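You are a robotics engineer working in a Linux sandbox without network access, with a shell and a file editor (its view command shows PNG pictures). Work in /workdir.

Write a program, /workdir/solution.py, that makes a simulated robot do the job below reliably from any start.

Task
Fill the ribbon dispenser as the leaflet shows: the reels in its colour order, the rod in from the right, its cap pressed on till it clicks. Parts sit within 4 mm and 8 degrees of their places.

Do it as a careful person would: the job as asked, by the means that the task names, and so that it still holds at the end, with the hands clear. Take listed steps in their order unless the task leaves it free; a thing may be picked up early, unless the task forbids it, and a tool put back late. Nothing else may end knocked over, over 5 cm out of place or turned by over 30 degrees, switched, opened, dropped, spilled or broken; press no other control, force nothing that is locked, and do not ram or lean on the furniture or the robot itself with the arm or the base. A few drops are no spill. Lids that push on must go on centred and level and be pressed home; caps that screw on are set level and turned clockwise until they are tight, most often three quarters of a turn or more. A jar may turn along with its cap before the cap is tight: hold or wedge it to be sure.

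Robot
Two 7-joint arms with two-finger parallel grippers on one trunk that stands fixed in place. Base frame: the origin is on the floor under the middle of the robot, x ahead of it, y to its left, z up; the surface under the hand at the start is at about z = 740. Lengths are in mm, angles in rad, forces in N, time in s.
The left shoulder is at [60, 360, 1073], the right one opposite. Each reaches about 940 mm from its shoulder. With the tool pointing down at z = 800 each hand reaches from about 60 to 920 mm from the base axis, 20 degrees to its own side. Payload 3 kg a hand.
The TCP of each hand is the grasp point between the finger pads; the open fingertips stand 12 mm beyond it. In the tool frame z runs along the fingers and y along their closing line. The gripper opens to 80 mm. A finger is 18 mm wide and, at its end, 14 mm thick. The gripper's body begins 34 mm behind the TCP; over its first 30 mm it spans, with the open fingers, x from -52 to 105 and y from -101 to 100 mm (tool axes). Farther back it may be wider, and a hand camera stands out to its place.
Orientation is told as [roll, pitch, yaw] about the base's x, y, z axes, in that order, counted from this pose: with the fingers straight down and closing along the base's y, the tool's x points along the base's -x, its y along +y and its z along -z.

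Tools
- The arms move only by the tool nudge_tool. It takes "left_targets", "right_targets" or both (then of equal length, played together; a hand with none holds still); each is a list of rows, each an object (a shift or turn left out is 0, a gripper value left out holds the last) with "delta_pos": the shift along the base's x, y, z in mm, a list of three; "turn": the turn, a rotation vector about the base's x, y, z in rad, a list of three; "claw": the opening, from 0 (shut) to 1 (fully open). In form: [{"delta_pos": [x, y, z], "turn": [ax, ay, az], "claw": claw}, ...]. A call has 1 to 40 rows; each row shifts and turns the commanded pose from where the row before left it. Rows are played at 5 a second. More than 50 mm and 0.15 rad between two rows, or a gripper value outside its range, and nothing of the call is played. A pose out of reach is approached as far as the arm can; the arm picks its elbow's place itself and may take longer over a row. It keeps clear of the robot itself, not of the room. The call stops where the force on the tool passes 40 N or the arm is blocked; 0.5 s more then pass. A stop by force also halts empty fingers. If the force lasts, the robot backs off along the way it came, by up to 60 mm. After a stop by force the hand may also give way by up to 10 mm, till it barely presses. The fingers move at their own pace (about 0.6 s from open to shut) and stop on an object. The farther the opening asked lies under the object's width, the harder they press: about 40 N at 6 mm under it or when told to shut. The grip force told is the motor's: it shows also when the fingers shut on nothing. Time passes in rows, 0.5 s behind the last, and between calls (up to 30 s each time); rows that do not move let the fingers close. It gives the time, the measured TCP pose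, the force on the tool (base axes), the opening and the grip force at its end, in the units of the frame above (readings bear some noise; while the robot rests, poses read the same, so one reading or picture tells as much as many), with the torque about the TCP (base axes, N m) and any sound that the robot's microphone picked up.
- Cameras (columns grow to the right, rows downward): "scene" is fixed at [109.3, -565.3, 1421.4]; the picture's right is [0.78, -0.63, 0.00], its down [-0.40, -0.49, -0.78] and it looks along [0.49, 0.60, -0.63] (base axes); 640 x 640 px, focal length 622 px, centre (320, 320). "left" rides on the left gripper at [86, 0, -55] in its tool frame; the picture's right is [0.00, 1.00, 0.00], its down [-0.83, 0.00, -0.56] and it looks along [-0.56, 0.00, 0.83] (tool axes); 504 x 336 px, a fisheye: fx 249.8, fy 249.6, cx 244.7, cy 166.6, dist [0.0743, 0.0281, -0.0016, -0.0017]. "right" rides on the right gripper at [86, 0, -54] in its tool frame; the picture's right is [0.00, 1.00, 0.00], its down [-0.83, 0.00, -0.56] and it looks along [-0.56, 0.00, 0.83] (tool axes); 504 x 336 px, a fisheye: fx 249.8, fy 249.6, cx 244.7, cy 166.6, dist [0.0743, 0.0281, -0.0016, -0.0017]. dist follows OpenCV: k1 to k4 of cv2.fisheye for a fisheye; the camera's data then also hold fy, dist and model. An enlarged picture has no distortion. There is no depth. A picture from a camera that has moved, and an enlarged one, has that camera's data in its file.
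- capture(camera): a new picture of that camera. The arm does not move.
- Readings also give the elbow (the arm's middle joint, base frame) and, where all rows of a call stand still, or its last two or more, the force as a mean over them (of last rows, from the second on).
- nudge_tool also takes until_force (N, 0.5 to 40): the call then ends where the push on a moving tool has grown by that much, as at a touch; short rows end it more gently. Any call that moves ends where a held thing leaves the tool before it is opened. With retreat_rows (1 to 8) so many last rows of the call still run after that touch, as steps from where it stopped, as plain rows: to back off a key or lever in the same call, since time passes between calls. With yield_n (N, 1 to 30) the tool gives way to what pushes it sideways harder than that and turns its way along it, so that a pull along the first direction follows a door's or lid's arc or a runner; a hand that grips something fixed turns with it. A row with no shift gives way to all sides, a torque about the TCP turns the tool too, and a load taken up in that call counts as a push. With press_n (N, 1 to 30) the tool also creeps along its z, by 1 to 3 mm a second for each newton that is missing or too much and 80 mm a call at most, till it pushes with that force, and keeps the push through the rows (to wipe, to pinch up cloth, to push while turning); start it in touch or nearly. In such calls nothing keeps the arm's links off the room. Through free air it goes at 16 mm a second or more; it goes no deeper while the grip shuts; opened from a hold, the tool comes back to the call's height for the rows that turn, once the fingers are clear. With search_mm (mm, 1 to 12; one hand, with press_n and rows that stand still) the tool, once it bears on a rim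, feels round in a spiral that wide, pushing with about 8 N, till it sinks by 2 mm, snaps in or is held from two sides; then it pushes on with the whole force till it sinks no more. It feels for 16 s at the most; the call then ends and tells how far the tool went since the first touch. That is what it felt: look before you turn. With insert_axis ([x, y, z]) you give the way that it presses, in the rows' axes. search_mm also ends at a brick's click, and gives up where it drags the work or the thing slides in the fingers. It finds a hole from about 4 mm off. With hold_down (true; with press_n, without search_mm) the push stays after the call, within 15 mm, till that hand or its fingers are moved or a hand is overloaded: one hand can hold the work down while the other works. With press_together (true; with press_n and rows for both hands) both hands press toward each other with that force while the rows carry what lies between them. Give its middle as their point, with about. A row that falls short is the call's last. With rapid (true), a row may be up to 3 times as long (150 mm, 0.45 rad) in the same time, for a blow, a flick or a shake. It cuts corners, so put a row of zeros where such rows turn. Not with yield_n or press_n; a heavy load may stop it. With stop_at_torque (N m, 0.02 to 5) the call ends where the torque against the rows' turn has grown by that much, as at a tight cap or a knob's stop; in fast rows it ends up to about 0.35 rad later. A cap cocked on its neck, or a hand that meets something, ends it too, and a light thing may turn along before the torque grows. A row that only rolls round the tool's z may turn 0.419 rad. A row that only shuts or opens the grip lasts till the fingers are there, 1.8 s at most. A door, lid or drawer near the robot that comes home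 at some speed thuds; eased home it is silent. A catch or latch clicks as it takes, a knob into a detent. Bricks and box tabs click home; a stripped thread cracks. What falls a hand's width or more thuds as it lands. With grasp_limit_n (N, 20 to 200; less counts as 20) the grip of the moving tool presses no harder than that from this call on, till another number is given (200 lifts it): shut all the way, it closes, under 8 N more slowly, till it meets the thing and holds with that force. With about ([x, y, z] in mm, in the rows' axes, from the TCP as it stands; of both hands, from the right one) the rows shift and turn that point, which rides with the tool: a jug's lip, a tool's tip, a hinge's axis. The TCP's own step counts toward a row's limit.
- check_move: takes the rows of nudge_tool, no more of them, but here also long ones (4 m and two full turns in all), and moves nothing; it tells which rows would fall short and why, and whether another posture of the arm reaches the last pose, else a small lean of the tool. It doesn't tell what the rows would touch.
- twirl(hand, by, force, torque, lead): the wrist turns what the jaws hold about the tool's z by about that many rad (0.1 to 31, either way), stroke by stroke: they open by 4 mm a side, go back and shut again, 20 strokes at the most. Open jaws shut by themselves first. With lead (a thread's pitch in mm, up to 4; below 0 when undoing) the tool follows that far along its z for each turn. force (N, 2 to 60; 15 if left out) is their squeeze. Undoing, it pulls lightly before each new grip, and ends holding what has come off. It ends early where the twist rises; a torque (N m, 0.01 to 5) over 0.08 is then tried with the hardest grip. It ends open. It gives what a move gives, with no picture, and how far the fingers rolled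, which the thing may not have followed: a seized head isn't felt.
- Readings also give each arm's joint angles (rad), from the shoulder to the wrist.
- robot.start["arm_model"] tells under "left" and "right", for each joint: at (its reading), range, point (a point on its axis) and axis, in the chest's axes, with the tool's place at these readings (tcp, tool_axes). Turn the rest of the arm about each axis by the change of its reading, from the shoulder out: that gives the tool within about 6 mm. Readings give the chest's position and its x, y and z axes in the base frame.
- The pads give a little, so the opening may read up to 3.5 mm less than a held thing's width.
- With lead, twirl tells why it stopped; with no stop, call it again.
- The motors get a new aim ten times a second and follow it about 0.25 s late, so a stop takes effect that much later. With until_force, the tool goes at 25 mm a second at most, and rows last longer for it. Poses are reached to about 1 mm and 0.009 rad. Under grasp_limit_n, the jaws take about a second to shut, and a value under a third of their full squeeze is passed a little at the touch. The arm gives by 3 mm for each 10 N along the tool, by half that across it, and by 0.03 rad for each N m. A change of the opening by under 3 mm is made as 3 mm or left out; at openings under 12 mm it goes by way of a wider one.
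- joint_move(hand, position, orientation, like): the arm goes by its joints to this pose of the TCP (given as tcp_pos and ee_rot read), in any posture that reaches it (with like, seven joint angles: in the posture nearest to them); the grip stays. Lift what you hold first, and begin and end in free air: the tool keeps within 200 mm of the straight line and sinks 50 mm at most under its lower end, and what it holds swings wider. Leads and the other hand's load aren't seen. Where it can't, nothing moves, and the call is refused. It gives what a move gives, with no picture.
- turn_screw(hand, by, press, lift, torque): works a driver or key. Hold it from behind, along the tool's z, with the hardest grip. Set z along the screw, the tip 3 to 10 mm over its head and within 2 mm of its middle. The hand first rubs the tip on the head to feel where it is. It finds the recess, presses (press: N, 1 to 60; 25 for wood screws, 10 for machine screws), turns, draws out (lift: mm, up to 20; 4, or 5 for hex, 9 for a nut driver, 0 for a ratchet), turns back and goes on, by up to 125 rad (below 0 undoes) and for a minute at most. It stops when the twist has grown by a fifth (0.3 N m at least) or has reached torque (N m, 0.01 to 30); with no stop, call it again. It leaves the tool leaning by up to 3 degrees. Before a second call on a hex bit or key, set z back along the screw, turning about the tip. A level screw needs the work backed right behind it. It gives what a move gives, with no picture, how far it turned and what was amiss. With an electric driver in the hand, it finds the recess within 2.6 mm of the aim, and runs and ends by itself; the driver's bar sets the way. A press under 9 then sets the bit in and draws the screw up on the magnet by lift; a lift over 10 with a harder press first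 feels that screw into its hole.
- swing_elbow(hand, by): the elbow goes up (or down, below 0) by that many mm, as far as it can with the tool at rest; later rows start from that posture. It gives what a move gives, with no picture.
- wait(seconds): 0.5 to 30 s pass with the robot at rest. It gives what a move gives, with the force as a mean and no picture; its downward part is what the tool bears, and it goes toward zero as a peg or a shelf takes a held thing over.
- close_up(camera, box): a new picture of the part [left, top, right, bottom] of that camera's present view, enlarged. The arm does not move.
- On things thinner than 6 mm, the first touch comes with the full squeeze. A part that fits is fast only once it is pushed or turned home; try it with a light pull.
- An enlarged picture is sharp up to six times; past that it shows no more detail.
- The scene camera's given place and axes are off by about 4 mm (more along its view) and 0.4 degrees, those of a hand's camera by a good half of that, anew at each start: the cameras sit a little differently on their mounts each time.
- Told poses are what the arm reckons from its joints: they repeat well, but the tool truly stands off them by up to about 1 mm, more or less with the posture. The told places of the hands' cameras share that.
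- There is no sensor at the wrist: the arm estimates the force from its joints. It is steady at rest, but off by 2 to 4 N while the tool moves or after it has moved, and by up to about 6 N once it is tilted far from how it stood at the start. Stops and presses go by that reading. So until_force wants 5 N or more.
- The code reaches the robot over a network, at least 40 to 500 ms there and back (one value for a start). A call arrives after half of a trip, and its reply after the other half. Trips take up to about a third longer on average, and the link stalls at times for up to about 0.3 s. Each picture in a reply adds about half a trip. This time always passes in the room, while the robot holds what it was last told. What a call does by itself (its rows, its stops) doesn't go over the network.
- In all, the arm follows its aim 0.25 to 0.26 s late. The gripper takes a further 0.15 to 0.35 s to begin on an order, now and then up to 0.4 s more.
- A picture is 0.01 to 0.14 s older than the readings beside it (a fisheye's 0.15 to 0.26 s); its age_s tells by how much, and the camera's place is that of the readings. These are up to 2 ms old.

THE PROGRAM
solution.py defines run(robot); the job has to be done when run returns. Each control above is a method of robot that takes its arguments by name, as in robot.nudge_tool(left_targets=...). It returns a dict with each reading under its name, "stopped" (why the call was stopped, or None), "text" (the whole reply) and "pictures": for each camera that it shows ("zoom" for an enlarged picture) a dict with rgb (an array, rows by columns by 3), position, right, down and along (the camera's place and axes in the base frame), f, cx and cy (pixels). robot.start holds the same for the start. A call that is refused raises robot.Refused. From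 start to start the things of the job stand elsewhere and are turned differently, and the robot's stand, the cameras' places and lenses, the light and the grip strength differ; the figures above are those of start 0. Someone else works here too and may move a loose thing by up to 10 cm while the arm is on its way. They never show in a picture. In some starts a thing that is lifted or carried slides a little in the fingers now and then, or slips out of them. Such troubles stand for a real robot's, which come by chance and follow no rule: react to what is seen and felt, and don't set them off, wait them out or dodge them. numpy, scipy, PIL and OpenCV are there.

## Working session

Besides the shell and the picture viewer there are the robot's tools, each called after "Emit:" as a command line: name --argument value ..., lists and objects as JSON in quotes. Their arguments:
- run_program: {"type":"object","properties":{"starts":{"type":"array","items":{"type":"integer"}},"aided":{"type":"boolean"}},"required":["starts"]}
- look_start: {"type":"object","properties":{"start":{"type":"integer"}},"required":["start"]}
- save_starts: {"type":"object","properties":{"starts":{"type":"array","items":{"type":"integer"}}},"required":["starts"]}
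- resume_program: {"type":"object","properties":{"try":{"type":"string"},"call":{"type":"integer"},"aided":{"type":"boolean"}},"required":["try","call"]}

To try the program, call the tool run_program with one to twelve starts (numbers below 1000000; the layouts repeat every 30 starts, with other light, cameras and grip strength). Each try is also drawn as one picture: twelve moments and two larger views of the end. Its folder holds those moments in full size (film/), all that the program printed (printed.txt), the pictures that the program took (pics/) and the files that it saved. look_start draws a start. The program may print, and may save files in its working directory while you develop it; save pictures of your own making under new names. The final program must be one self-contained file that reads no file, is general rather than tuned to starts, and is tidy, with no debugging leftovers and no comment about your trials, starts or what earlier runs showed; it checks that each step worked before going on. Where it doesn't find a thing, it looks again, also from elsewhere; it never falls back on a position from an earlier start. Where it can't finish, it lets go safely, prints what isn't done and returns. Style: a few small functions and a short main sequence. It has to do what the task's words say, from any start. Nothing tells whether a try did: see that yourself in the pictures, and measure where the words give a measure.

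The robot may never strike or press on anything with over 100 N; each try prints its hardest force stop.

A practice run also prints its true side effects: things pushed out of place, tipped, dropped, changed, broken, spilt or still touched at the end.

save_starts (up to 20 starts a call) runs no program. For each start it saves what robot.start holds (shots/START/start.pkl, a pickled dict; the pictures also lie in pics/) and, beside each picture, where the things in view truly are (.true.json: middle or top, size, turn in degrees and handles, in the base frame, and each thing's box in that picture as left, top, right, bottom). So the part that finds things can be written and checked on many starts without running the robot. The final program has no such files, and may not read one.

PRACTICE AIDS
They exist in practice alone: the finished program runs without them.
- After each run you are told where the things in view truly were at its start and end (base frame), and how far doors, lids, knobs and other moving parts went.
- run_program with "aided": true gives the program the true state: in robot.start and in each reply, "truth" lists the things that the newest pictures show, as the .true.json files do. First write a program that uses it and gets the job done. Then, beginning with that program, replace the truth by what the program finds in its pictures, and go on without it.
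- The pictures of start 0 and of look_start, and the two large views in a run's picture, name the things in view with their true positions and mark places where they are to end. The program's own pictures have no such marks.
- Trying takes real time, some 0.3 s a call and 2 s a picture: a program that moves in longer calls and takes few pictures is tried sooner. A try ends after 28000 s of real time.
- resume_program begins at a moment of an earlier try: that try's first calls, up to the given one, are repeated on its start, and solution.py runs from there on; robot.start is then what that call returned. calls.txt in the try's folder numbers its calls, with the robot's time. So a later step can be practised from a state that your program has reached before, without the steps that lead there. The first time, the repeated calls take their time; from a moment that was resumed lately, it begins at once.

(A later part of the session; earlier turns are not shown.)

```bash
cd /workdir && ls && wc -l src/*.py && cat build.sh && cat src/p1.py src/p2.py
```

```text
build.sh
c1.py
d1.py
dev.py
e1.py
e2.py
e3.py
ed.py
final.py
g1.py
g2.py
g3.py
lay.py
lay2.py
lib0.py
mats.pkl
mont.py
mounts.pkl
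ov.py
pics
runs
shots
solution.py
src
start0
t1.py
t10.py
t11.py
t12.py
t13.py
t14.py
t15.py
t16.py
t2.py
t3.py
t4.py
t5.py
t6.py
t7.py
t8.py
t9.py
v
vt.py
w1.py
w2.py
x1.npy
  188 src/p1.py
  239 src/p2.py
  111 src/p3.py
  271 src/p4.py
  300 src/p5.py
   78 src/shim.py
 1187 total
#!/bin/bash
cd /workdir
cat src/p1.py src/p2.py src/p3.py src/p4.py src/p5.py > final.py
if [ "$1" = final ]; then cp final.py solution.py; else cat final.py src/shim.py > solution.py; fi
python -c "import ast;ast.parse(open('solution.py').read())"; wc -l final.py
"""Fills the ribbon dispenser: dividers, reels in the leaflet's order, rod, cap.

Lengths are in mm and angles in degrees; a pose is a 4 x 4 matrix in the base frame.
Things are found by fitting their edges to the pictures of the hands' cameras.
"""
from contextlib import suppress
from itertools import chain, islice, permutations, product

import cv2
import numpy as np
from numpy.linalg import inv, norm
from scipy.ndimage import gaussian_filter1d, grey_dilation
from scipy.optimize import least_squares
from scipy.spatial import ConvexHull
from scipy.spatial.transform import Rotation


# ---------------------------------------------------------------- geometry

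def frame(x=0, y=0, z=0, yaw=0, tilt=0, roll=0):
    pose = np.eye(4)
    pose[:3, :3] = Rotation.from_euler('xyz', [roll, tilt, yaw], degrees=True).as_matrix()
    pose[:3, 3] = x, y, z
    return pose


def figures(pose):
    """The six numbers from which frame makes this pose."""
    turns = np.arctan2(pose[1, 0], pose[0, 0]), -np.arcsin(np.clip(pose[2, 0], -1, 1)), np.arctan2(*pose[2, 1:3])
    return np.r_[pose[:3, 3], np.degrees(turns)]


def steps(start, end, pace):
    """Poses on the way from start to end, at most pace mm and a sixth as many degrees apart."""
    a, b = figures(start), figures(end)
    count = 1 + int(max(norm(b[:3] - a[:3]), 6 * norm(b[3:] - a[3:])) / pace)
    return [frame(*values) for values in np.linspace(a, b, count + 1)[1:]]


def carried(pose, points):
    return np.asarray(points, float) @ pose[:3, :3].T + pose[:3, 3]


def unit(vectors):
    return vectors / (norm(vectors, axis=-1, keepdims=True) + 1e-9)


def nudged(pose, step, axes=np.eye(3)):
    """The pose shifted by step[:3] and turned about its origin by step[3:], in these axes."""
    result = pose.copy()
    result[:3, 3] += axes @ step[:3]
    if len(step) > 3:
        result[:3, :3] = Rotation.from_rotvec(axes @ step[3:], degrees=True).as_matrix() @ pose[:3, :3]
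    return result


def aligned(pose, axis):
    """The pose turned the shortest way so that its y axis lies along this one."""
    normal = np.cross(pose[:3, 1], axis)
    return nudged(pose, np.r_[0, 0, 0, unit(normal) * np.degrees(np.arctan2(norm(normal), pose[:3, 1] @ axis))])


def levelled(pose):
    """The pose with its y axis made exactly upright or level, if it nearly is."""
    axis = unit(pose[:3, 1] * ((0, 0, 1) if abs(pose[2, 1]) > .7 else (1, 1, 0)))
    return aligned(pose, axis) if axis @ pose[:3, 1] > .94 else pose


def block(xs, ys, zs):
    return np.array(list(product(xs, ys, zs)), float)


def lathed(*profile):
    """Corners of a round piece about the y axis, from (y, radius) pairs."""
    turns = np.radians(np.arange(0, 360, 10))
    return np.array([(1.003 * r * np.cos(t), y, 1.003 * r * np.sin(t)) for y, r in profile for t in turns])


def ring(y, radius, facing, z=0):
    """Edge points of a hole or a printed circle on a face that looks along y."""
    turns = np.radians(np.arange(0, 360, 20))
    normal = (0, facing, 0)
    return [((radius * np.cos(t), y, z + radius * np.sin(t)), (-radius * np.sin(t) / 3, 0, radius * np.cos(t) / 3),
             normal, normal) for t in turns]


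class Shape:
    """A union of convex pieces, with points along its edges and the two face normals at each."""

    def __init__(self, pieces, rings=(), spacing=4, least=1, grain=3):
        hulls = [ConvexHull(corners) for corners in pieces]
        self.planes = [np.unique(hull.equations.round(5), axis=0) for hull in hulls]
        rows = list(rings)
        for index, hull in enumerate(hulls):
            others = self.planes[:index] + self.planes[index + 1:]
            rows += [row for row in self.edges(hull, spacing, least)
                     if not any((p[:, :3] @ row[0] + p[:, 3]).max() < .05 for p in others)]
        self.points, self.strokes, self.first, self.second = np.array(rows, float).transpose(1, 0, 2)
        self.sharp = (self.first * self.second).sum(1) < .85
        self.sharp[:len(rings)] = True
        self.pieces, self.corners, self.grain = pieces, np.vstack(pieces), grain
        self.middle = (self.corners.min(0) + self.corners.max(0)) / 2
        self.radius = norm(self.corners - self.middle, axis=1).max()

    @staticmethod
    def edges(hull, spacing, least):
        for i, neighbours in enumerate(hull.neighbors):
            for j in neighbours[neighbours > i]:
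                first, second = hull.equations[[i, j], :3]
                if first @ second < .9999:
                    a, b = hull.points[np.intersect1d(hull.simplices[i], hull.simplices[j])]
                    count = max(least, round(norm(b - a) / spacing))
                    for k in range(count):
                        yield a + (b - a) * (k + .5) / count, (b - a) / count, first, second

    def distance(self, points):
        """How far points (in the shape's frame) are outside it; below 0 inside."""
        return np.min([(points @ p[:, :3].T + p[:, 3]).max(-1) for p in self.planes], axis=0)

    def hides(self, points, eye, margin):
        """Which points the shape, grown by margin, hides from the eye (all in its frame)."""
        hidden = np.zeros(len(points), bool)
        for planes in self.planes:
            start = points @ planes[:, :3].T + planes[:, 3] - margin
            slope = (eye - points) @ planes[:, :3].T + 1e-9
            enter = np.where(slope < 0, -start / slope, 0).max(1)
            hidden |= np.maximum(enter, 0) < np.where(slope > 0, -start / slope, 1).min(1)
        return hidden

    def seen_from(self, eye):
        """Indices of the edge points that show from the eye, and which of them are outline."""
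        rays = eye - self.points
        first, second = (self.first * rays).sum(1) > 0, (self.second * rays).sum(1) > 0
        shown = np.flatnonzero((first != second) | (first & second & self.sharp))
        shown = shown[~self.hides(self.points[shown], eye, -.1)]
        return shown, (first != second)[shown]


def apart(shape, pose, other):
    """How far the shape at one pose sticks out of itself at the other."""
    return shape.distance(carried(inv(other) @ pose, shape.corners)).max()


def clear(bodies, others, margin):
    """Whether all (shape, pose) pairs of one list keep this far from those of the other."""
    for (a, here), (b, there) in product(bodies, others):
        between = inv(there) @ here
        if b.distance(carried(between, a.middle)) < a.radius + margin and min(
                b.distance(carried(between, a.points)).min(), a.distance(carried(inv(between), b.points)).min()) < margin:
            return False
    return True


# ---------------------------------------------------------------- the kit and the hand
# Each part's y axis is the rod's direction when it sits in the box, whose origin is under its floor.

TABLE_HEIGHT, MAT_HEIGHT = 740, 748
SLOTS = 41.25, 13.75, -13.75, -41.25
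BAYS = 55, 27.5, 0, -27.5, -55
WALL, AXLE = 75.1, 34

BOX = Shape([block((-37, 37), (s * (WALL - 8), s * WALL), (0, 54)) for s in (1, -1)]
            + [block(xs, (8 - WALL, WALL - 8), (0, z)) for xs, z in (((-37, -29), 26), ((-29, 29), 6), ((29, 37), 42))],
            [row for s in (1, -1) for row in ring(s * WALL, 5, s, AXLE) + ring(s * (WALL - 8), 5, -s, AXLE)], 6, grain=5)
DIVIDER = Shape([np.vstack([block((-x, x), (-2, 2), (z,)) for x, z in ((30.5, -23.5), (32, -22), (32, 14.7), (24, 23.5))])],
                ring(2, 6, 1, 4.5) + ring(-2, 6, -1, 4.5), least=5)
REEL = Shape([lathed((-10, 28), (-8.5, 28)), lathed((-8.5, 26.3), (8.5, 26.3)), lathed((8.5, 28), (10, 28))],
             [row for s in (1, -1) for r in (6.8, 12) for row in ring(10 * s, r, s)])
ROD = Shape([lathed((-9, 8), (-6, 11), (7, 11), (9, 9)), lathed((9, 4), (167, 4), (171, 2))], spacing=6)
CAP = Shape([lathed((-9, 11), (6, 11), (9, 8))], ring(-9, 4, -1))
RAILS = Shape([block((-25, 25), (-7, 7), (-23.5, -11.5))])
STANDS = Shape([block((-9, 9), (y - 4, y + 4), (-16, 1)) for y in (24, 145)])
LEAN = frame(tilt=31)
LEAFLET = Shape([np.vstack([carried(LEAN, block((0,), (-210, 210), (3, 312))), block((185,), (-200, 200), (0,))])],
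                spacing=12, grain=9)
BANDS = [carried(LEAN, block((0,), np.arange(-3, 4) - 85 - 20.7 * k, np.arange(40, 65, 3))) for k in range(5)]

# A hand's frame has its origin at the TCP; with the fingers straight down its axes are the base's.
FINGERS = [Shape([np.vstack([block((-9, 9), (0, 14 * s), (-12, 8)), block((-11, 11), (4 * s, 27 * s), (34,))])])
           for s in (1, -1)]
PALM = Shape([np.vstack([block((-15, 15), (-102, 102), (34,)), block((-30, 30), (-102, 102), (100,))])], spacing=10)
WRIST = Shape([block((28, 50.5), (-14, 14), (41.5, 90)), block((-105, -68), (-16, 16), (50, 90)),
               block((-55, 55), (-75, 75), (100, 240))], spacing=10)


def hand_bodies(hand, gap):
    """The shapes of a hand with their poses; its own camera sees all but the last."""
    return [(FINGERS[0], hand @ frame(y=gap / 2)), (FINGERS[1], hand @ frame(y=-gap / 2)), (PALM, hand), (WRIST, hand)]


# ---------------------------------------------------------------- pictures

# Hue and its range, then the ranges of saturation and brightness, all relative to the grey mat.
TINTS = {'red': (-4, 14, .52, 1, .3, 9), 'yellow': (46, 8, .5, 1, .8, 9), 'green': (141, 35, .22, 1, .1, 9),
         'blue': (221, 22, .33, 1, .1, 9), 'pink': (-12, 24, .16, .5, .9, 9), 'wood': (32, 10, .24, .85, .6, 9),
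         'white': (0, 180, 0, .27, 1.05, 9), 'black': (0, 180, 0, .35, 0, .75), 'grey': (0, 180, 0, .2, .5, 1.7)}
COLOURS = 'red', 'yellow', 'green', 'blue', 'pink'
SIDES = np.array([np.cos(np.arange(8) * np.pi / 4), np.sin(np.arange(8) * np.pi / 4)])


def tinted(colours, name):
    """How well white-balanced colours fit a tint, from 0 to 1."""
    hue, spread, pale, rich, dark, bright = TINTS[name]
    row = np.float32(np.append(colours, (0, 0, 0))).reshape(1, -1, 3)
    h, s, v = cv2.cvtColor(row, cv2.COLOR_RGB2HSV)[0, :-1].T
    misfit = [(abs((h - hue + 180) % 360 - 180) - spread) / 6, (pale - s) / .08, (s - rich) / .08,
              (dark - v) / .3, (v - bright) / .3]
    return (1 - np.clip(np.max(misfit, axis=0), 0, 1)).reshape(np.shape(colours)[:-1])


def filled(inner, outer, name):
    """How well the colours just inside an outline fit a tint; glossy black shows best against those outside."""
    if name == 'black':
        return np.clip((1 - inner.mean(-1) / (outer.mean(-1) + .01)) / .25, 0, 1)
    return tinted(inner, name)


class View:
    """A picture with its camera's pose, the bodies of the hand that took it, and the mat's colour."""

    def __init__(self, picture, mount=np.eye(4), grey=100, bodies=()):
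        self.lens, self.bodies = picture, list(bodies)
        self.told = np.eye(4)
        self.told[:3] = np.column_stack([picture[key] for key in ('right', 'down', 'along', 'position')])
        self.told[:3, :3] = Rotation.from_matrix(self.told[:3, :3]).as_matrix()
        self.camera = self.told @ mount
        self.eye = self.camera[:3, 3]
        self.image = cv2.GaussianBlur(np.float32(picture['rgb'] / grey), (0, 0), .6)

    def pixels(self, points):
        lens, local = self.lens, (points - self.eye) @ self.camera[:3, :3]
        flat = local[..., :2] / np.maximum(local[..., 2:], 1)
        if lens.get('model') == 'fisheye':
            radius = norm(flat, axis=-1, keepdims=True) + 1e-9
            theta = np.arctan(radius)
            flat = flat * theta * np.polyval([*lens['dist'][::-1], 1], theta ** 2) / radius
        return flat * (lens['f'], lens.get('fy', lens['f'])) + (lens['cx'] - .5, lens['cy'] - .5)

    def inside(self, pixels, border=3):
        return ((pixels > border) & (pixels < np.subtract(self.image.shape[1::-1], border + 1))).all(-1)

    def colours(self, pixels):
        count = pixels.size // 2
        rows = np.resize(np.float32(pixels), (count // 256 + 1, 256, 2))
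        colours = cv2.remap(self.image, rows, None, cv2.INTER_LINEAR, borderMode=cv2.BORDER_REPLICATE)
        return colours.reshape(-1, 3)[:count].reshape(*pixels.shape[:-1], 3)

    def shows(self, points, bodies=()):
        """Which points are in the picture and hidden neither by the hand nor by these bodies."""
        shown = self.inside(self.pixels(points))
        for shape, pose in [*self.bodies, *bodies]:
            back = inv(pose)
            shown[shown] = ~shape.hides(carried(back, points[shown]), carried(back, self.eye), 1)
        return shown

    def free_of(self, bodies):
        """A map of the picture that is 0 at its border, on the hand and on these bodies, else 1."""
        free = np.pad(np.ones(np.subtract(self.image.shape[:2], 4), np.uint8), 2)
        for shape, pose in [*self.bodies, *bodies]:
            for corners in shape.pieces:
                points = carried(pose, corners)
                points = points[(points - self.eye) @ self.camera[:3, 2] > 10]
                if len(points):
                    cv2.fillConvexPoly(free, cv2.convexHull(np.int32(self.pixels(points))), 0)
        return cv2.erode(free, np.ones((3, 3)))


class Edges:
    """The edge points of a shape at a pose that a view shows, with their normals in the picture."""

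    def __init__(self, view, shape, tint, pose, bodies=(), sketch=False):
        index, outline = shape.seen_from(carried(inv(pose), view.eye))
        if sketch:
            shown = outline & (np.cumsum(outline) % (1 + outline.sum() // 48) == 0)
        else:
            shown = view.shows(carried(pose, shape.points[index]), bodies)
        index, self.outline, self.share = index[shown], outline[shown], shown.sum() / max(len(shown), 1)
        self.view, self.tint, self.local = view, tint, shape.points[index]
        self.usable = self.outline.sum() >= 8
        points = carried(pose, self.local)
        self.pixels = view.pixels(points)
        strokes = view.pixels(points + .1 * shape.strokes[index] @ pose[:3, :3].T) - self.pixels
        self.along, self.lengths = unit(strokes), norm(strokes, axis=1) + 1e-6
        outward = view.pixels(points + .1 * (shape.first + shape.second)[index] @ pose[:3, :3].T) - self.pixels
        normals = self.along[:, ::-1] * (1, -1)
        self.normals = normals * np.where((normals * outward).sum(1) < 0, -1, 1)[:, None]
        self.scale = view.lens['f'] / norm(carried(pose, shape.middle) - view.eye)
        self.side = max(2, round(shape.grain * self.scale / 4))

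    def scan(self, reach):
        """Every half pixel along each normal: the offset, the colour's slope and how like the shape's edge it is."""
        offsets = np.arange(-np.ceil(reach) - self.side, np.ceil(reach) + self.side + .1, .5)
        line = self.pixels[:, None] + offsets[:, None] * self.normals[:, None]
        colours = np.mean([self.view.colours(line + k * self.along[:, None]) for k in (-1.5, 0, 1.5)], axis=0)
        slope = norm(gaussian_filter1d(colours, 1.4, axis=1, order=1, mode='nearest'), axis=2)
        peaks = (slope >= np.roll(slope, 1, 1)) & (slope > np.roll(slope, -1, 1)) & (abs(offsets) <= reach)
        inner, outer = np.roll(colours, 2 * self.side, 1), np.roll(colours, -2 * self.side, 1)
        contrast = np.minimum(10 * slope, norm(inner - outer, axis=2)) / (colours.mean(2) + .3)
        fill = np.where(self.outline[:, None], .4 + .6 * filled(inner, outer, self.tint), .8)
        return offsets, slope, peaks * fill * contrast / (contrast + .12)

    def match(self, reach):
        """Pairs each point with the likeliest edge of the picture within reach pixels."""
        offsets, slope, likeness = self.scan(reach)
        rows, best = np.arange(len(slope)), np.argmax(likeness * np.exp(-(offsets / reach) ** 2), axis=1)
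        before, here, after = (slope[rows, best + k] for k in (-1, 0, 1))
        self.offset = offsets[best] + np.clip((after - before) / np.maximum(2 * here - before - after, 1e-6), -1, 1) / 4
        self.found, self.strength = self.pixels + self.offset[:, None] * self.normals, likeness[rows, best]
        return self

    def misfit(self, pose):
        return ((self.view.pixels(carried(pose, self.local)) - self.pixels) * self.normals).sum(1)

    def slopes(self, pose, axes):
        """How many pixels each point moves along its normal for each of the pose's six steps."""
        return np.array([self.misfit(nudged(pose, step, axes)) - self.misfit(pose) for step in np.eye(6) * .01]) / .01

    def quality(self):
        """From 0 to 1: how many points lie on an edge of the picture, with the tint inside the outline."""
        if not self.usable:
            return 0
        tolerance = max(.8, .3 * self.scale)
        self.match(2 * tolerance)
        support = np.minimum(self.strength / np.where(self.outline, .6, .35), 1) * np.exp(-.5 * (self.offset / tolerance) ** 2)
        inner, outer = (self.view.colours((self.pixels + k * self.side * self.normals)[self.outline]) for k in (-1.5, 1.5))
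        return self.all_round(support) * (filled(inner, outer, self.tint).mean() * min(1, 3 * self.share)) ** .5

    def all_round(self, values):
        """A mean of the points' values that is low unless they are good on every side of the shape."""
        sides = np.maximum(self.normals @ SIDES, 0) ** 4 * self.lengths[:, None] / self.lengths.sum()
        return np.exp(np.log((values @ sides + .002) / (sides.sum(0) + .005)).mean(-1))


def rough_step(edges, pose, spread, axes):
    """Searches the whole spread about the pose for the step that lays most points on edges."""
    slopes, random = edges.slopes(pose, axes), np.random.default_rng(0)
    sway = norm(slopes.T * spread, axis=1).mean()
    offsets, _, likeness = edges.scan(4 * sway + 2)
    steps = np.zeros((1, 6))
    for width in 1, .5, .25, .12, .06:
        blur = max(1, .3 * sway * width)
        near = np.exp(-.5 * (np.arange(-6 * blur, 6 * blur + 1) / 2 / blur) ** 2)
        field = grey_dilation(likeness, structure=near[None] - 1)
        steps = np.vstack([steps, random.choice(steps, 1200) + random.normal(size=(1200, 6)) * spread * width])
        columns = np.clip((steps @ slopes - offsets[0]) * 2 + .5, 0, len(offsets) - 1).astype(int)
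        scores = field[np.arange(len(field)), columns].mean(1) - .004 * np.square(steps / spread).sum(1)
        steps = steps[np.argsort(-scores)[:40]]
    return steps[0]


def refine(view, shape, tint, pose, spread, bodies=(), axes=np.eye(3)):
    """Fits a shape's edges to the view, within about spread of pose; gives the pose and its quality."""
    edges, prior = Edges(view, shape, tint, pose, bodies), np.diag(1 / np.square(spread))
    if not edges.usable:
        return pose, 0
    step = rough_step(edges, pose, np.array(spread), axes)
    for mm in 2.5, 1.5, 1, .7:
        here = nudged(pose, step, axes)
        edges = Edges(view, shape, tint, here, bodies)
        if not edges.usable:
            return pose, 0
        reach, slopes, change = max(1.5, mm * edges.scale), edges.slopes(here, axes), np.zeros(6)
        edges.match(reach)
        for _ in range(4):
            weighted = slopes * edges.strength ** 2 / (1 + (3 * (change @ slopes - edges.offset) / reach) ** 2)
            weighted *= 300 / len(edges.offset)
            change = np.linalg.solve(weighted @ slopes.T + prior, weighted @ edges.offset - prior @ step)
        step = step + change
    pose = nudged(pose, step, axes)
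    return pose, Edges(view, shape, tint, pose, bodies).quality()


def looked_up(free, pixels):
    return free[tuple(np.clip(np.int32(pixels[..., 1 - k] + .5), 0, free.shape[k] - 1) for k in (0, 1))] > 0


def outline_scores(view, free, shape, tint, pose, shifts):
    """For each shift of the pose, how well the tint fills the shape's outline and ends there."""
    edges = Edges(view, shape, tint, pose, sketch=True)
    pixels = view.pixels(shifts[:, None] + carried(pose, edges.local))
    across = edges.normals * shape.grain * edges.scale * .9
    inner, outer = view.colours(pixels - across), view.colours(pixels + across)
    contrast = np.clip(norm(inner - outer, axis=2) / (norm(inner + outer, axis=2) + .3) / .18, 0, 1)
    return edges.all_round(np.where(looked_up(free, pixels), filled(inner, outer, tint) * contrast, .2))


def guesses(view, free, shape, tint, rest, spots):
    """The likeliest poses of a shape on one of the spots, in a rest given as roll, height and range of yaw."""
    (roll, height, span), square, found, best = rest, block((-1, 0, 1), (-1, 0, 1), (0,)), [], []
    places, rim = spots + (0, 0, height), .47 * np.ptp(shape.corners, axis=0) * (span <= 60 and not roll)
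    around = view.pixels(places[:, None] + np.vstack([square * min(15, shape.radius / 3), square * rim]))
    places = places[(looked_up(free, around) * tinted(view.colours(around), tint)).sum(1) > 1.5]
    cells = np.unique(places[:, :2] // (20 * shape.grain), axis=0, return_inverse=True)[1].ravel()
    yaws = np.linspace(-span / 2, span / 2, 1 + 2 * int(span * shape.radius / shape.grain / 240))
    for cell, yaw in product(np.unique(cells), yaws):
        middle = places[cells == cell].mean(0)
        pose, shifts = frame(*middle, yaw, roll=roll) @ frame(*-shape.middle), places[cells == cell] - middle
        scores = outline_scores(view, free, shape, tint, pose, shifts)
        found += [(scores[k], pose, shifts[k]) for k in np.flatnonzero(scores > max(.2, .7 * scores.max()))]
    for _, pose, shift in sorted(found, key=lambda item: -item[0])[:300]:
        if len(best) < 6 and all(apart(shape, nudged(pose, shift), other) > 2.5 * shape.grain for other in best):
            best.append(nudged(pose, shift))
    return best


def mount_from(sightings):
    """The camera's pose on its mount under which the box stands still and level in all (view, box pose) pairs."""
    start = frame(*sightings[0][1][:2, 3], MAT_HEIGHT, figures(sightings[0][1])[3])

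    def misfits(step):
        mount, box = nudged(np.eye(4), step[:6]), nudged(start, step[6:])
        errors = [inv(box) @ view.told @ mount @ inv(view.camera) @ seen for view, seen in sightings]
        return np.concatenate([step / (3, 3, 4, .3, .3, .3, 99, 99, .5, .1, .1, 99)] + [
            np.r_[e[:3, 3] / .4, Rotation.from_matrix(e[:3, :3]).as_rotvec(degrees=True) / .2] for e in errors])
    return nudged(np.eye(4), least_squares(misfits, np.zeros(12), loss='soft_l1').x[:6])


def mat_in(views):
    """The space over the mat: a column on the rectangle round the largest grey patch at its height."""
    grid = block(np.arange(150, 1050, 5), np.arange(-650, 650, 5), (MAT_HEIGHT,))
    shown = np.array([view.shows(grid) for view in views])
    grey = shown * np.array([tinted(view.colours(view.pixels(grid)), 'grey') for view in views])
    mask = np.uint8(grey.sum(0) > .6 * shown.sum(0)).reshape(180, -1)
    labels = cv2.connectedComponents(cv2.morphologyEx(mask, cv2.MORPH_OPEN, np.ones((5, 5))))[1].ravel()
    patch = grid[labels == np.bincount(labels[labels > 0]).argmax()]
    corners = cv2.boxPoints(cv2.minAreaRect(np.float32(patch[:, :2])))
    return Shape([np.array([(x, y, z) for x, y in corners for z in (0, 2000)])], spacing=2000)
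```

```bash
cd /workdir && cat src/p3.py src/p4.py
```

```text
# ---------------------------------------------------------------- the arms

class Mishap(Exception):
    """A step went otherwise than planned."""


STILL = {'delta_pos': [0, 0, 0]}


class Arm:
    """One arm with its gripper and camera, and the part that it holds."""

    def __init__(self, robot, name, side):
        self.robot, self.name, self.side = robot, name, side
        self.mount, self.grey, self.held, self.held_gap, self.clicked = np.eye(4), 100, None, 0, False
        self.home = frame(520, 400 * side, 1020)
        self.read(robot.start)
        self.first_view, self.first_pose = View(robot.start['pictures'][name]), self.pose

    def read(self, reply):
        self.pose = frame(*reply[self.name + '_tcp_pos'], *np.degrees(reply[self.name + '_ee_rot'][::-1]))
        self.gap, self.force = reply[self.name + '_finger_gap'], np.array(reply[self.name + '_contact_force'])
        self.twist = reply[self.name + '_joint angles'][2]
        self.clicked |= any(sound in reply.get('text', '') for sound in ('snap', 'click'))
        if self.held and self.gap < max(1.5, self.held_gap - 8):
            part, self.held = self.held, None
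            part.place(part.pose, known=False)
            raise Mishap(f'the {part.name} slipped from the fingers')

    def strain(self, hand):
        """How awkward a pose of the hand is for this arm; infinite if it is out of its range or off its side."""
        (yaw, tilt, roll), wrist = figures(hand)[3:], carried(hand, (0, 0, 210))
        reach = norm(wrist - (60, 360 * self.side, 1073))
        inward = self.side * (self.home[1, 3] - np.array([hand[1, 3], wrist[1]]))
        if not (340 < reach < 800 and -135 < yaw * self.side < 110 and -45 < tilt < 70 and abs(roll) < 25
                and -110 < inward.min() and inward.max() < 530):
            return np.inf
        return ((reach - 560) / 170) ** 4 + (yaw / 60) ** 2 + (tilt / 40) ** 2 + (roll / 5) ** 2

    def rows(self, poses, pace):
        """Rows that lead through the poses, with a short rest at each."""
        rows, last = [], self.pose
        for end in poses:
            for pose in steps(last, end, pace):
                turn = Rotation.from_matrix(pose[:3, :3] @ last[:3, :3].T).as_rotvec()
                rows.append({'delta_pos': (pose - last)[:3, 3].tolist(), 'turn': turn.tolist()})
                last = pose
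            rows.append(STILL)
        return rows

    def reaches(self, *poses):
        reply = self.robot.check_move(**{self.name + '_targets': self.rows(poses, 150)})
        return not reply.get(self.name + ' hand would fall short')

    def play(self, rows, **options):
        for first in range(0, len(rows), 40):
            reply = self.robot.nudge_tool(**{self.name + '_targets': rows[first:first + 40]}, **options)
            self.read(reply)
            if reply['stopped']:
                break
        return reply

    def move(self, *poses, pace=35):
        stopped = self.play(self.rows(poses, pace) + [STILL])['stopped']
        if stopped or apart(FINGERS[0], self.pose, poses[-1]) > 6:
            raise Mishap(stopped or f'the {self.name} hand fell short')

    def untwist(self):
        """Brings the elbow, which wanders out to the side with time, back over the shoulder. Only for the home pose."""
        self.read(self.robot.joint_move(hand=self.name, position=self.home[:3, 3].tolist(), orientation=[0, 0, 0],
                                        like=[0, 0, 0, 2.3, 0, .9, 0]))

    def aim(self, hand, point=(0, 0, 0)):
        """Makes a short move that brings a point of the hand's frame exactly to its place."""
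        self.move(hand, pace=10)
        for _ in range(3):
            error = carried(hand, point) - carried(self.pose, point)
            if norm(error) < .5:
                break
            self.move(nudged(self.pose, .7 * error))

    def feel(self, hand, pace, force=8):
        """Moves slowly to a pose, or up to a touch; tells how far is left."""
        reply = self.play(self.rows([hand], pace), until_force=force)
        return norm((hand - self.pose)[:3, 3]) if reply['stopped'] else 0

    def open(self, gap):
        self.play([{'claw': gap / 80}, STILL, STILL])

    def look(self, points=None):
        """The camera's whole view, or a close-up of these points."""
        if points is None:
            picture = self.robot.capture(camera=self.name)['pictures'][self.name]
        else:
            size = np.array(self.first_view.image.shape[1::-1])
            pixels = np.clip(self.pixels(points), 0, size)
            half = np.clip(.6 * np.ptp(pixels, axis=0).max() + 12, 42, size.min() / 2)
            middle = np.clip((pixels.min(0) + pixels.max(0)) / 2, half, size - half)
            box = [round(value) for value in (*(middle - half), *(middle + half))]
            picture = self.robot.close_up(camera=self.name, box=box)['pictures']['zoom']
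        return View(picture, self.mount, self.grey, hand_bodies(self.pose, self.gap)[:-1])

    def pixels(self, points):
        return self.first_view.pixels(carried(self.first_pose @ inv(self.pose), points))

    def sees(self, point):
        """Whether a point is near the camera and well inside its view."""
        return (norm(point - self.pose[:3, 3]) < 150
                and (abs(self.pixels(point) - (250, 150)) < (130, 110)).all())


# ---------------------------------------------------------------- the parts and their grips

class Part:
    """A thing with its believed pose, which may ride with an arm or with the box.

    rests: how it can lie, as (roll, height of its middle, range of yaw); wobble: how far it may tilt from that.
    turns: the turns that leave it looking the same. grips: hand poses in its frame that can put it into the box.
    tips: such poses that can tip it over, each with the rest that it then takes.
    """

    def __init__(self, name, shape, tint, rests, wobble=.1, turns=(), grips=(), tips=()):
        self.name, self.shape, self.tint, self.rests, self.wobble, self.turns = name, shape, tint, rests, wobble, turns
        self.lies = [frame(z=height, roll=roll) for roll, height, _ in rests]
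        shifts = [(inv(lie) @ frame(z=max(13.5, lie[2, 3]), yaw=90), lie) for lie in self.lies]
        self.ways = [[(grip, None) for grip in grips], [(grip, self.lies[k]) for grip, k in tips], shifts]
        self.handled = False
        self.place(frame(600, 0, MAT_HEIGHT), known=False)

    def place(self, pose, carrier=None, known=True):
        self.carrier, self.known = carrier, known
        self.local = inv(carrier.pose) @ pose if carrier else pose

    def correct(self, pose):
        """Takes over a measured pose, but for the turns that no picture shows."""
        if not self.turns:
            return self.place(frame(*figures(pose)[:4]))
        pose = min((pose @ turn for turn in self.turns), key=lambda turned: norm(turned - self.pose))
        if len(self.turns) > 2:
            pose = nudged(aligned(self.pose, pose[:3, 1]), (pose - self.pose)[:3, 3])
        self.place(pose, self.carrier)

    @property
    def pose(self):
        return self.carrier.pose @ self.local if self.carrier else self.local

    @property
    def middle(self):
        return carried(self.pose, self.shape.middle)

    def width(self, grip):
        return np.ptp(self.shape.corners @ grip[:3, 1])

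    def opening(self, grip):
        return min(79, self.width(grip) + 16)


FLIPS = np.eye(4), frame(yaw=180)
SPINS = [frame(tilt=spin) for spin in range(0, 360, 15)]
ROD_GRIP = frame(y=-8, z=2, yaw=-90, tilt=45)


def new_divider():
    return Part('divider', DIVIDER, 'wood', [(0, 23.5, 180), (90, 2, 360)], 2, FLIPS,
                [frame(z=19.5, tilt=tilt) for tilt in (0, -15, -25)], [(frame(y=13.5, z=3, yaw=90, tilt=62), 0)])


def new_reel(colour):
    return Part(colour + ' reel', REEL, colour, [(0, 28, 180), (90, 10, 0)], 6, [a @ b for a in FLIPS for b in SPINS],
                [frame(tilt=tilt) @ frame(z=28) for tilt in (0, -20)], [(frame(y=6.5, z=1, yaw=90, tilt=62), 0)])


def new_rod():
    return Part('rod', ROD, 'wood', [(0, 13, 360)], 2, SPINS, [ROD_GRIP])


def new_cap():
    return Part('cap', CAP, 'black', [(0, 11, 360), (90, 9, 0), (-90, 9, 0)], 10, SPINS,
                [frame(y=7.5, yaw=90, tilt=61), frame(y=7.5, z=3, yaw=90, tilt=45)],
                [(frame(y=-15, z=5, yaw=-90, tilt=50), 0)])


# ---------------------------------------------------------------- the bench: room to move, and finding things

HOVER = frame(z=60)
SIGHT = frame(25, 0, 110)
STATIONS = [frame(x, side * y, 205) for x, y in ((-130, 130), (65, 200), (-130, 380), (65, 420)) for side in (1, -1)]
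LIKELY, SURE = .33, .57


def cheapest(options):
    """The (cost, ...) options of finite cost without their costs, the cheapest first."""
    return [option[1:] for option in sorted(options, key=lambda option: option[0]) if option[0] < np.inf]


class Bench:
    """What is known of the things on the table, and the means to look at them."""

    def __init__(self, robot):
        self.robot, self.arms = robot, [Arm(robot, 'left', 1), Arm(robot, 'right', -1)]
        self.box = Part('dispenser', BOX, 'white', [(0, 27, 60)])
        self.leaflet = Part('leaflet', LEAFLET, 'white', [(0, LEAFLET.middle[2] + TABLE_HEIGHT - MAT_HEIGHT, 50)])
        self.dividers, self.rod, self.cap = [new_divider() for _ in SLOTS], new_rod(), new_cap()
        self.reels = {colour: new_reel(colour) for colour in COLOURS}
        self.parts = [self.box, self.leaflet, *self.dividers, *self.reels.values(), self.rod, self.cap]
        self.holders, self.active = [], self.arms[0]
        self.mat = Shape([block((350, 900), (-350, 350), (0, 2000))], spacing=2000)

    def other(self, arm):
        return self.arms[arm is self.arms[0]]

    def bodies(self, but=None):
        """All known things as (shape, pose), but for one and what it carries."""
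        return self.holders + [(part.shape, part.pose) for part in self.parts
                               if part.known and (but is None or but not in (part, part.carrier))]

    def sunk(self, bodies):
        """How far the bodies reach under the mat or the table."""
        points = np.vstack([carried(pose, shape.corners) for shape, pose in bodies])
        return (np.where(self.mat.distance(points) < 5, MAT_HEIGHT, TABLE_HEIGHT) - points[:, 2]).max()

    def travel(self, arm, hand):
        """Goes up, over at the lowest height that is clear for the hand and its load, and down."""
        others = self.bodies(arm.held) + hand_bodies(self.other(arm).pose, self.other(arm).gap)
        for height in max(arm.pose[2, 3], hand[2, 3]) + np.arange(0, 250, 20):
            up, over = (frame(z=height - pose[2, 3]) @ pose for pose in (arm.pose, hand))
            way = (hand_bodies(pose, arm.gap) + ([(arm.held.shape, pose @ arm.held.local)] if arm.held else [])
                   for pose in [up, *steps(up, over, 25)])
            if all(self.sunk(bodies) < -10 and clear(bodies, others, 10) for bodies in way):
                return arm.move(up, over, hand)
        raise Mishap(f'the {arm.name} hand has no free way')

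    def park(self, arm):
        if norm(arm.pose - arm.home) > 20:
            self.travel(arm, arm.home)
        if abs(arm.twist) > .35:
            arm.untwist()

    def use(self, arm):
        """Sends the other arm out of the way."""
        self.active = arm
        self.park(self.other(arm))
        if abs(arm.twist) > .7:
            self.park(arm)

    def visit(self, hands):
        """Takes an arm to one after another of these poses that is free, the easiest first."""
        options = [(arm.strain(hand) + norm(arm.pose - hand) / 200 + 2 * (arm is not self.active), arm, hand)
                   for arm in self.arms for hand in hands]
        for arm, hand in cheapest(options):
            if clear(hand_bodies(hand, arm.gap), self.bodies(), 20):
                self.use(arm)
                if arm.reaches(hand):
                    self.travel(arm, hand)
                    yield arm

    def match(self, view, part, pose, width):
        spread = width, width, 3, part.wobble, part.wobble, min(10, 60 * width / part.shape.radius)
        load = [(inner.shape, pose @ inner.local) for inner in self.parts if inner.carrier is part]
        return refine(view, part.shape, part.tint, pose, spread, self.bodies(part) + load)

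    def likenesses(self, view, part, margin, within=np.inf):
        """(pose, quality) of what looks like the part, up to margin off the mat and within this of its last place."""
        step = 1.4 * part.shape.grain
        spots = block(np.arange(250, 1100, step), np.arange(-650, 650, step), (MAT_HEIGHT,))
        spots = spots[(self.mat.distance(spots) < margin) & (norm((spots - part.middle)[:, :2], axis=1) < within)]
        spots[self.mat.distance(spots) > 5, 2] = TABLE_HEIGHT
        free = view.free_of(self.bodies(part))
        fits = [self.match(view, part, pose, part.shape.grain)
                for rest in part.rests for pose in guesses(view, free, part.shape, part.tint, rest, spots)]
        return sorted((fit for fit in fits if fit[1] > LIKELY and clear([(part.shape, fit[0])], self.bodies(part), -4)),
                      key=lambda fit: -fit[1])

    def watch(self, arm, part):
        """Measures a part anew in a close-up from where the arm is; tells whether it was there."""
        view = arm.look(carried(part.pose, part.shape.corners))
        fits = [self.match(view, part, part.pose, 3)]
        if (fits[0][1] < .75 or part is self.cap) and not part.carrier:
            fits += self.likenesses(view, part, np.inf, 30)
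        pose, quality = max(fits, key=lambda fit: fit[1])
        if quality > SURE:
            part.correct(pose)
        return quality > SURE

    def inspect(self, part):
        """Looks closely for a part where it is believed to be, from up to three sides."""
        if self.active.sees(part.middle) and self.watch(self.active, part):
            return True
        hands = [frame(*part.middle, yaw, tilt) @ SIGHT for yaw in (0, 45, -45, 90, -90) for tilt in (0, -25)]
        return any(self.watch(arm, part) for arm in islice(self.visit(hands), 2))

    def overviews(self, near):
        """Whole views from where the arm is and then from all over the table, the nearest first."""
        yield self.active.look()
        for hand in sorted((self.box.pose @ station for station in STATIONS), key=lambda pose: norm(pose[:3, 3] - near)):
            for arm in islice(self.visit([hand]), 1):
                yield arm.look()

    def locate(self, part, views=()):
        """Confirms where a part is, or else searches the mat and then the table for it."""
        if part.known and self.inspect(part):
            return
        last = part.pose
        for margin in 10 if part.tint in ('wood', 'white') else 150, 500:
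            part.place(last, known=False)
            for view in chain(views, self.overviews(part.middle)):
                for pose, _ in self.likenesses(view, part, margin)[:2]:
                    part.place(pose)
                    if self.inspect(part):
                        return
                    part.place(last, known=False)
        raise Mishap(f'the {part.name} cannot be found')


# ---------------------------------------------------------------- getting to know the bench

def calibrate(bench, arm):
    """Learns from views of the box how the arm's camera sits and how it shows the mat's grey."""
    box, sightings = bench.box, []
    bench.use(arm)
    for yaw, tilt in (0, 0), (0, -20), (0, 20), (70, 10), (-70, 10):
        hand = box.pose @ frame(z=30, yaw=yaw, tilt=tilt) @ SIGHT
        if arm.strain(hand) < np.inf and arm.reaches(hand):
            bench.travel(arm, hand)
            if not sightings:
                view, mat = arm.look(), carried(box.pose, block(np.arange(-75, -45, 3), np.arange(-60, 60, 3), (0,)))
                arm.grey = arm.grey * np.median(view.colours(view.pixels(mat)), axis=0)
            view = arm.look(carried(box.pose, BOX.corners))
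            pose, quality = refine(view, BOX, 'white', box.pose, (5, 5, 5, 1, 1, 2))
            if quality > SURE:
                sightings.append((view, pose))
    if len(sightings) < 3:
        raise Mishap('the dispenser is not where it was seen')
    arm.mount = mount_from(sightings)
    view, pose = sightings[-1]
    box.place(frame(*(view.told @ arm.mount @ inv(view.camera) @ pose)[:2, 3], MAT_HEIGHT, figures(pose)[3]))


def read_order(bench):
    """The reels' colours from left to right, as the leaflet's view from above shows them."""
    leaflet = bench.leaflet
    for arm in bench.visit([bench.box.pose @ frame(x, y, 230, tilt=-30) for x in (-60, -120) for y in (0, -60, 60)]):
        fits = bench.likenesses(arm.look(), leaflet, 400)
        if not fits or fits[0][1] < SURE:
            continue
        leaflet.place(fits[0][0])
        view = arm.look(carried(leaflet.pose, np.vstack(BANDS)))
        options = []
        for shift in range(-12, 13, 2):
            colours = view.colours(view.pixels(carried(leaflet.pose @ frame(y=shift), BANDS)))
            shares = {colour: tinted(colours, colour).mean(1) for colour in COLOURS}
            options += [(min(shares[colour][k] for k, colour in enumerate(order)), order)
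                        for order in permutations(COLOURS)]
        share, order = max(options)
        if share > .5:
            return order
    raise Mishap('the leaflet cannot be read')


def survey(bench):
    """Finds every thing and gives the order of the colours."""
    for arm in sorted(bench.arms, key=lambda arm: arm.side * arm.pose[1, 3]):
        bench.travel(arm, frame(420, 200 * arm.side, 1000, tilt=-10))
        pixels = arm.look().lens['rgb'][:200].reshape(-1, 3)
        arm.grey = np.percentile(pixels[np.ptp(pixels, axis=1) < .3 * pixels.max(1)], 40, axis=0)
    views = [arm.look() for arm in bench.arms]
    bench.mat = mat_in(views)
    bench.locate(bench.box, views)
    for arm in bench.arms:
        arm.home[1, 3] = bench.box.pose[1, 3] + 400 * arm.side
    for arm in bench.active, bench.other(bench.active):
        calibrate(bench, arm)
    order = read_order(bench)
    views = [arm.look() for station in STATIONS[:4] for arm in islice(bench.visit([bench.box.pose @ station]), 1)]
    bench.mat = mat_in(views)
    for part in bench.parts[2:]:
        bench.locate(part, views)
        if part in (*bench.dividers, bench.rod):
            bench.holders.append((STANDS if part is bench.rod else RAILS, part.pose))
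    return order
```

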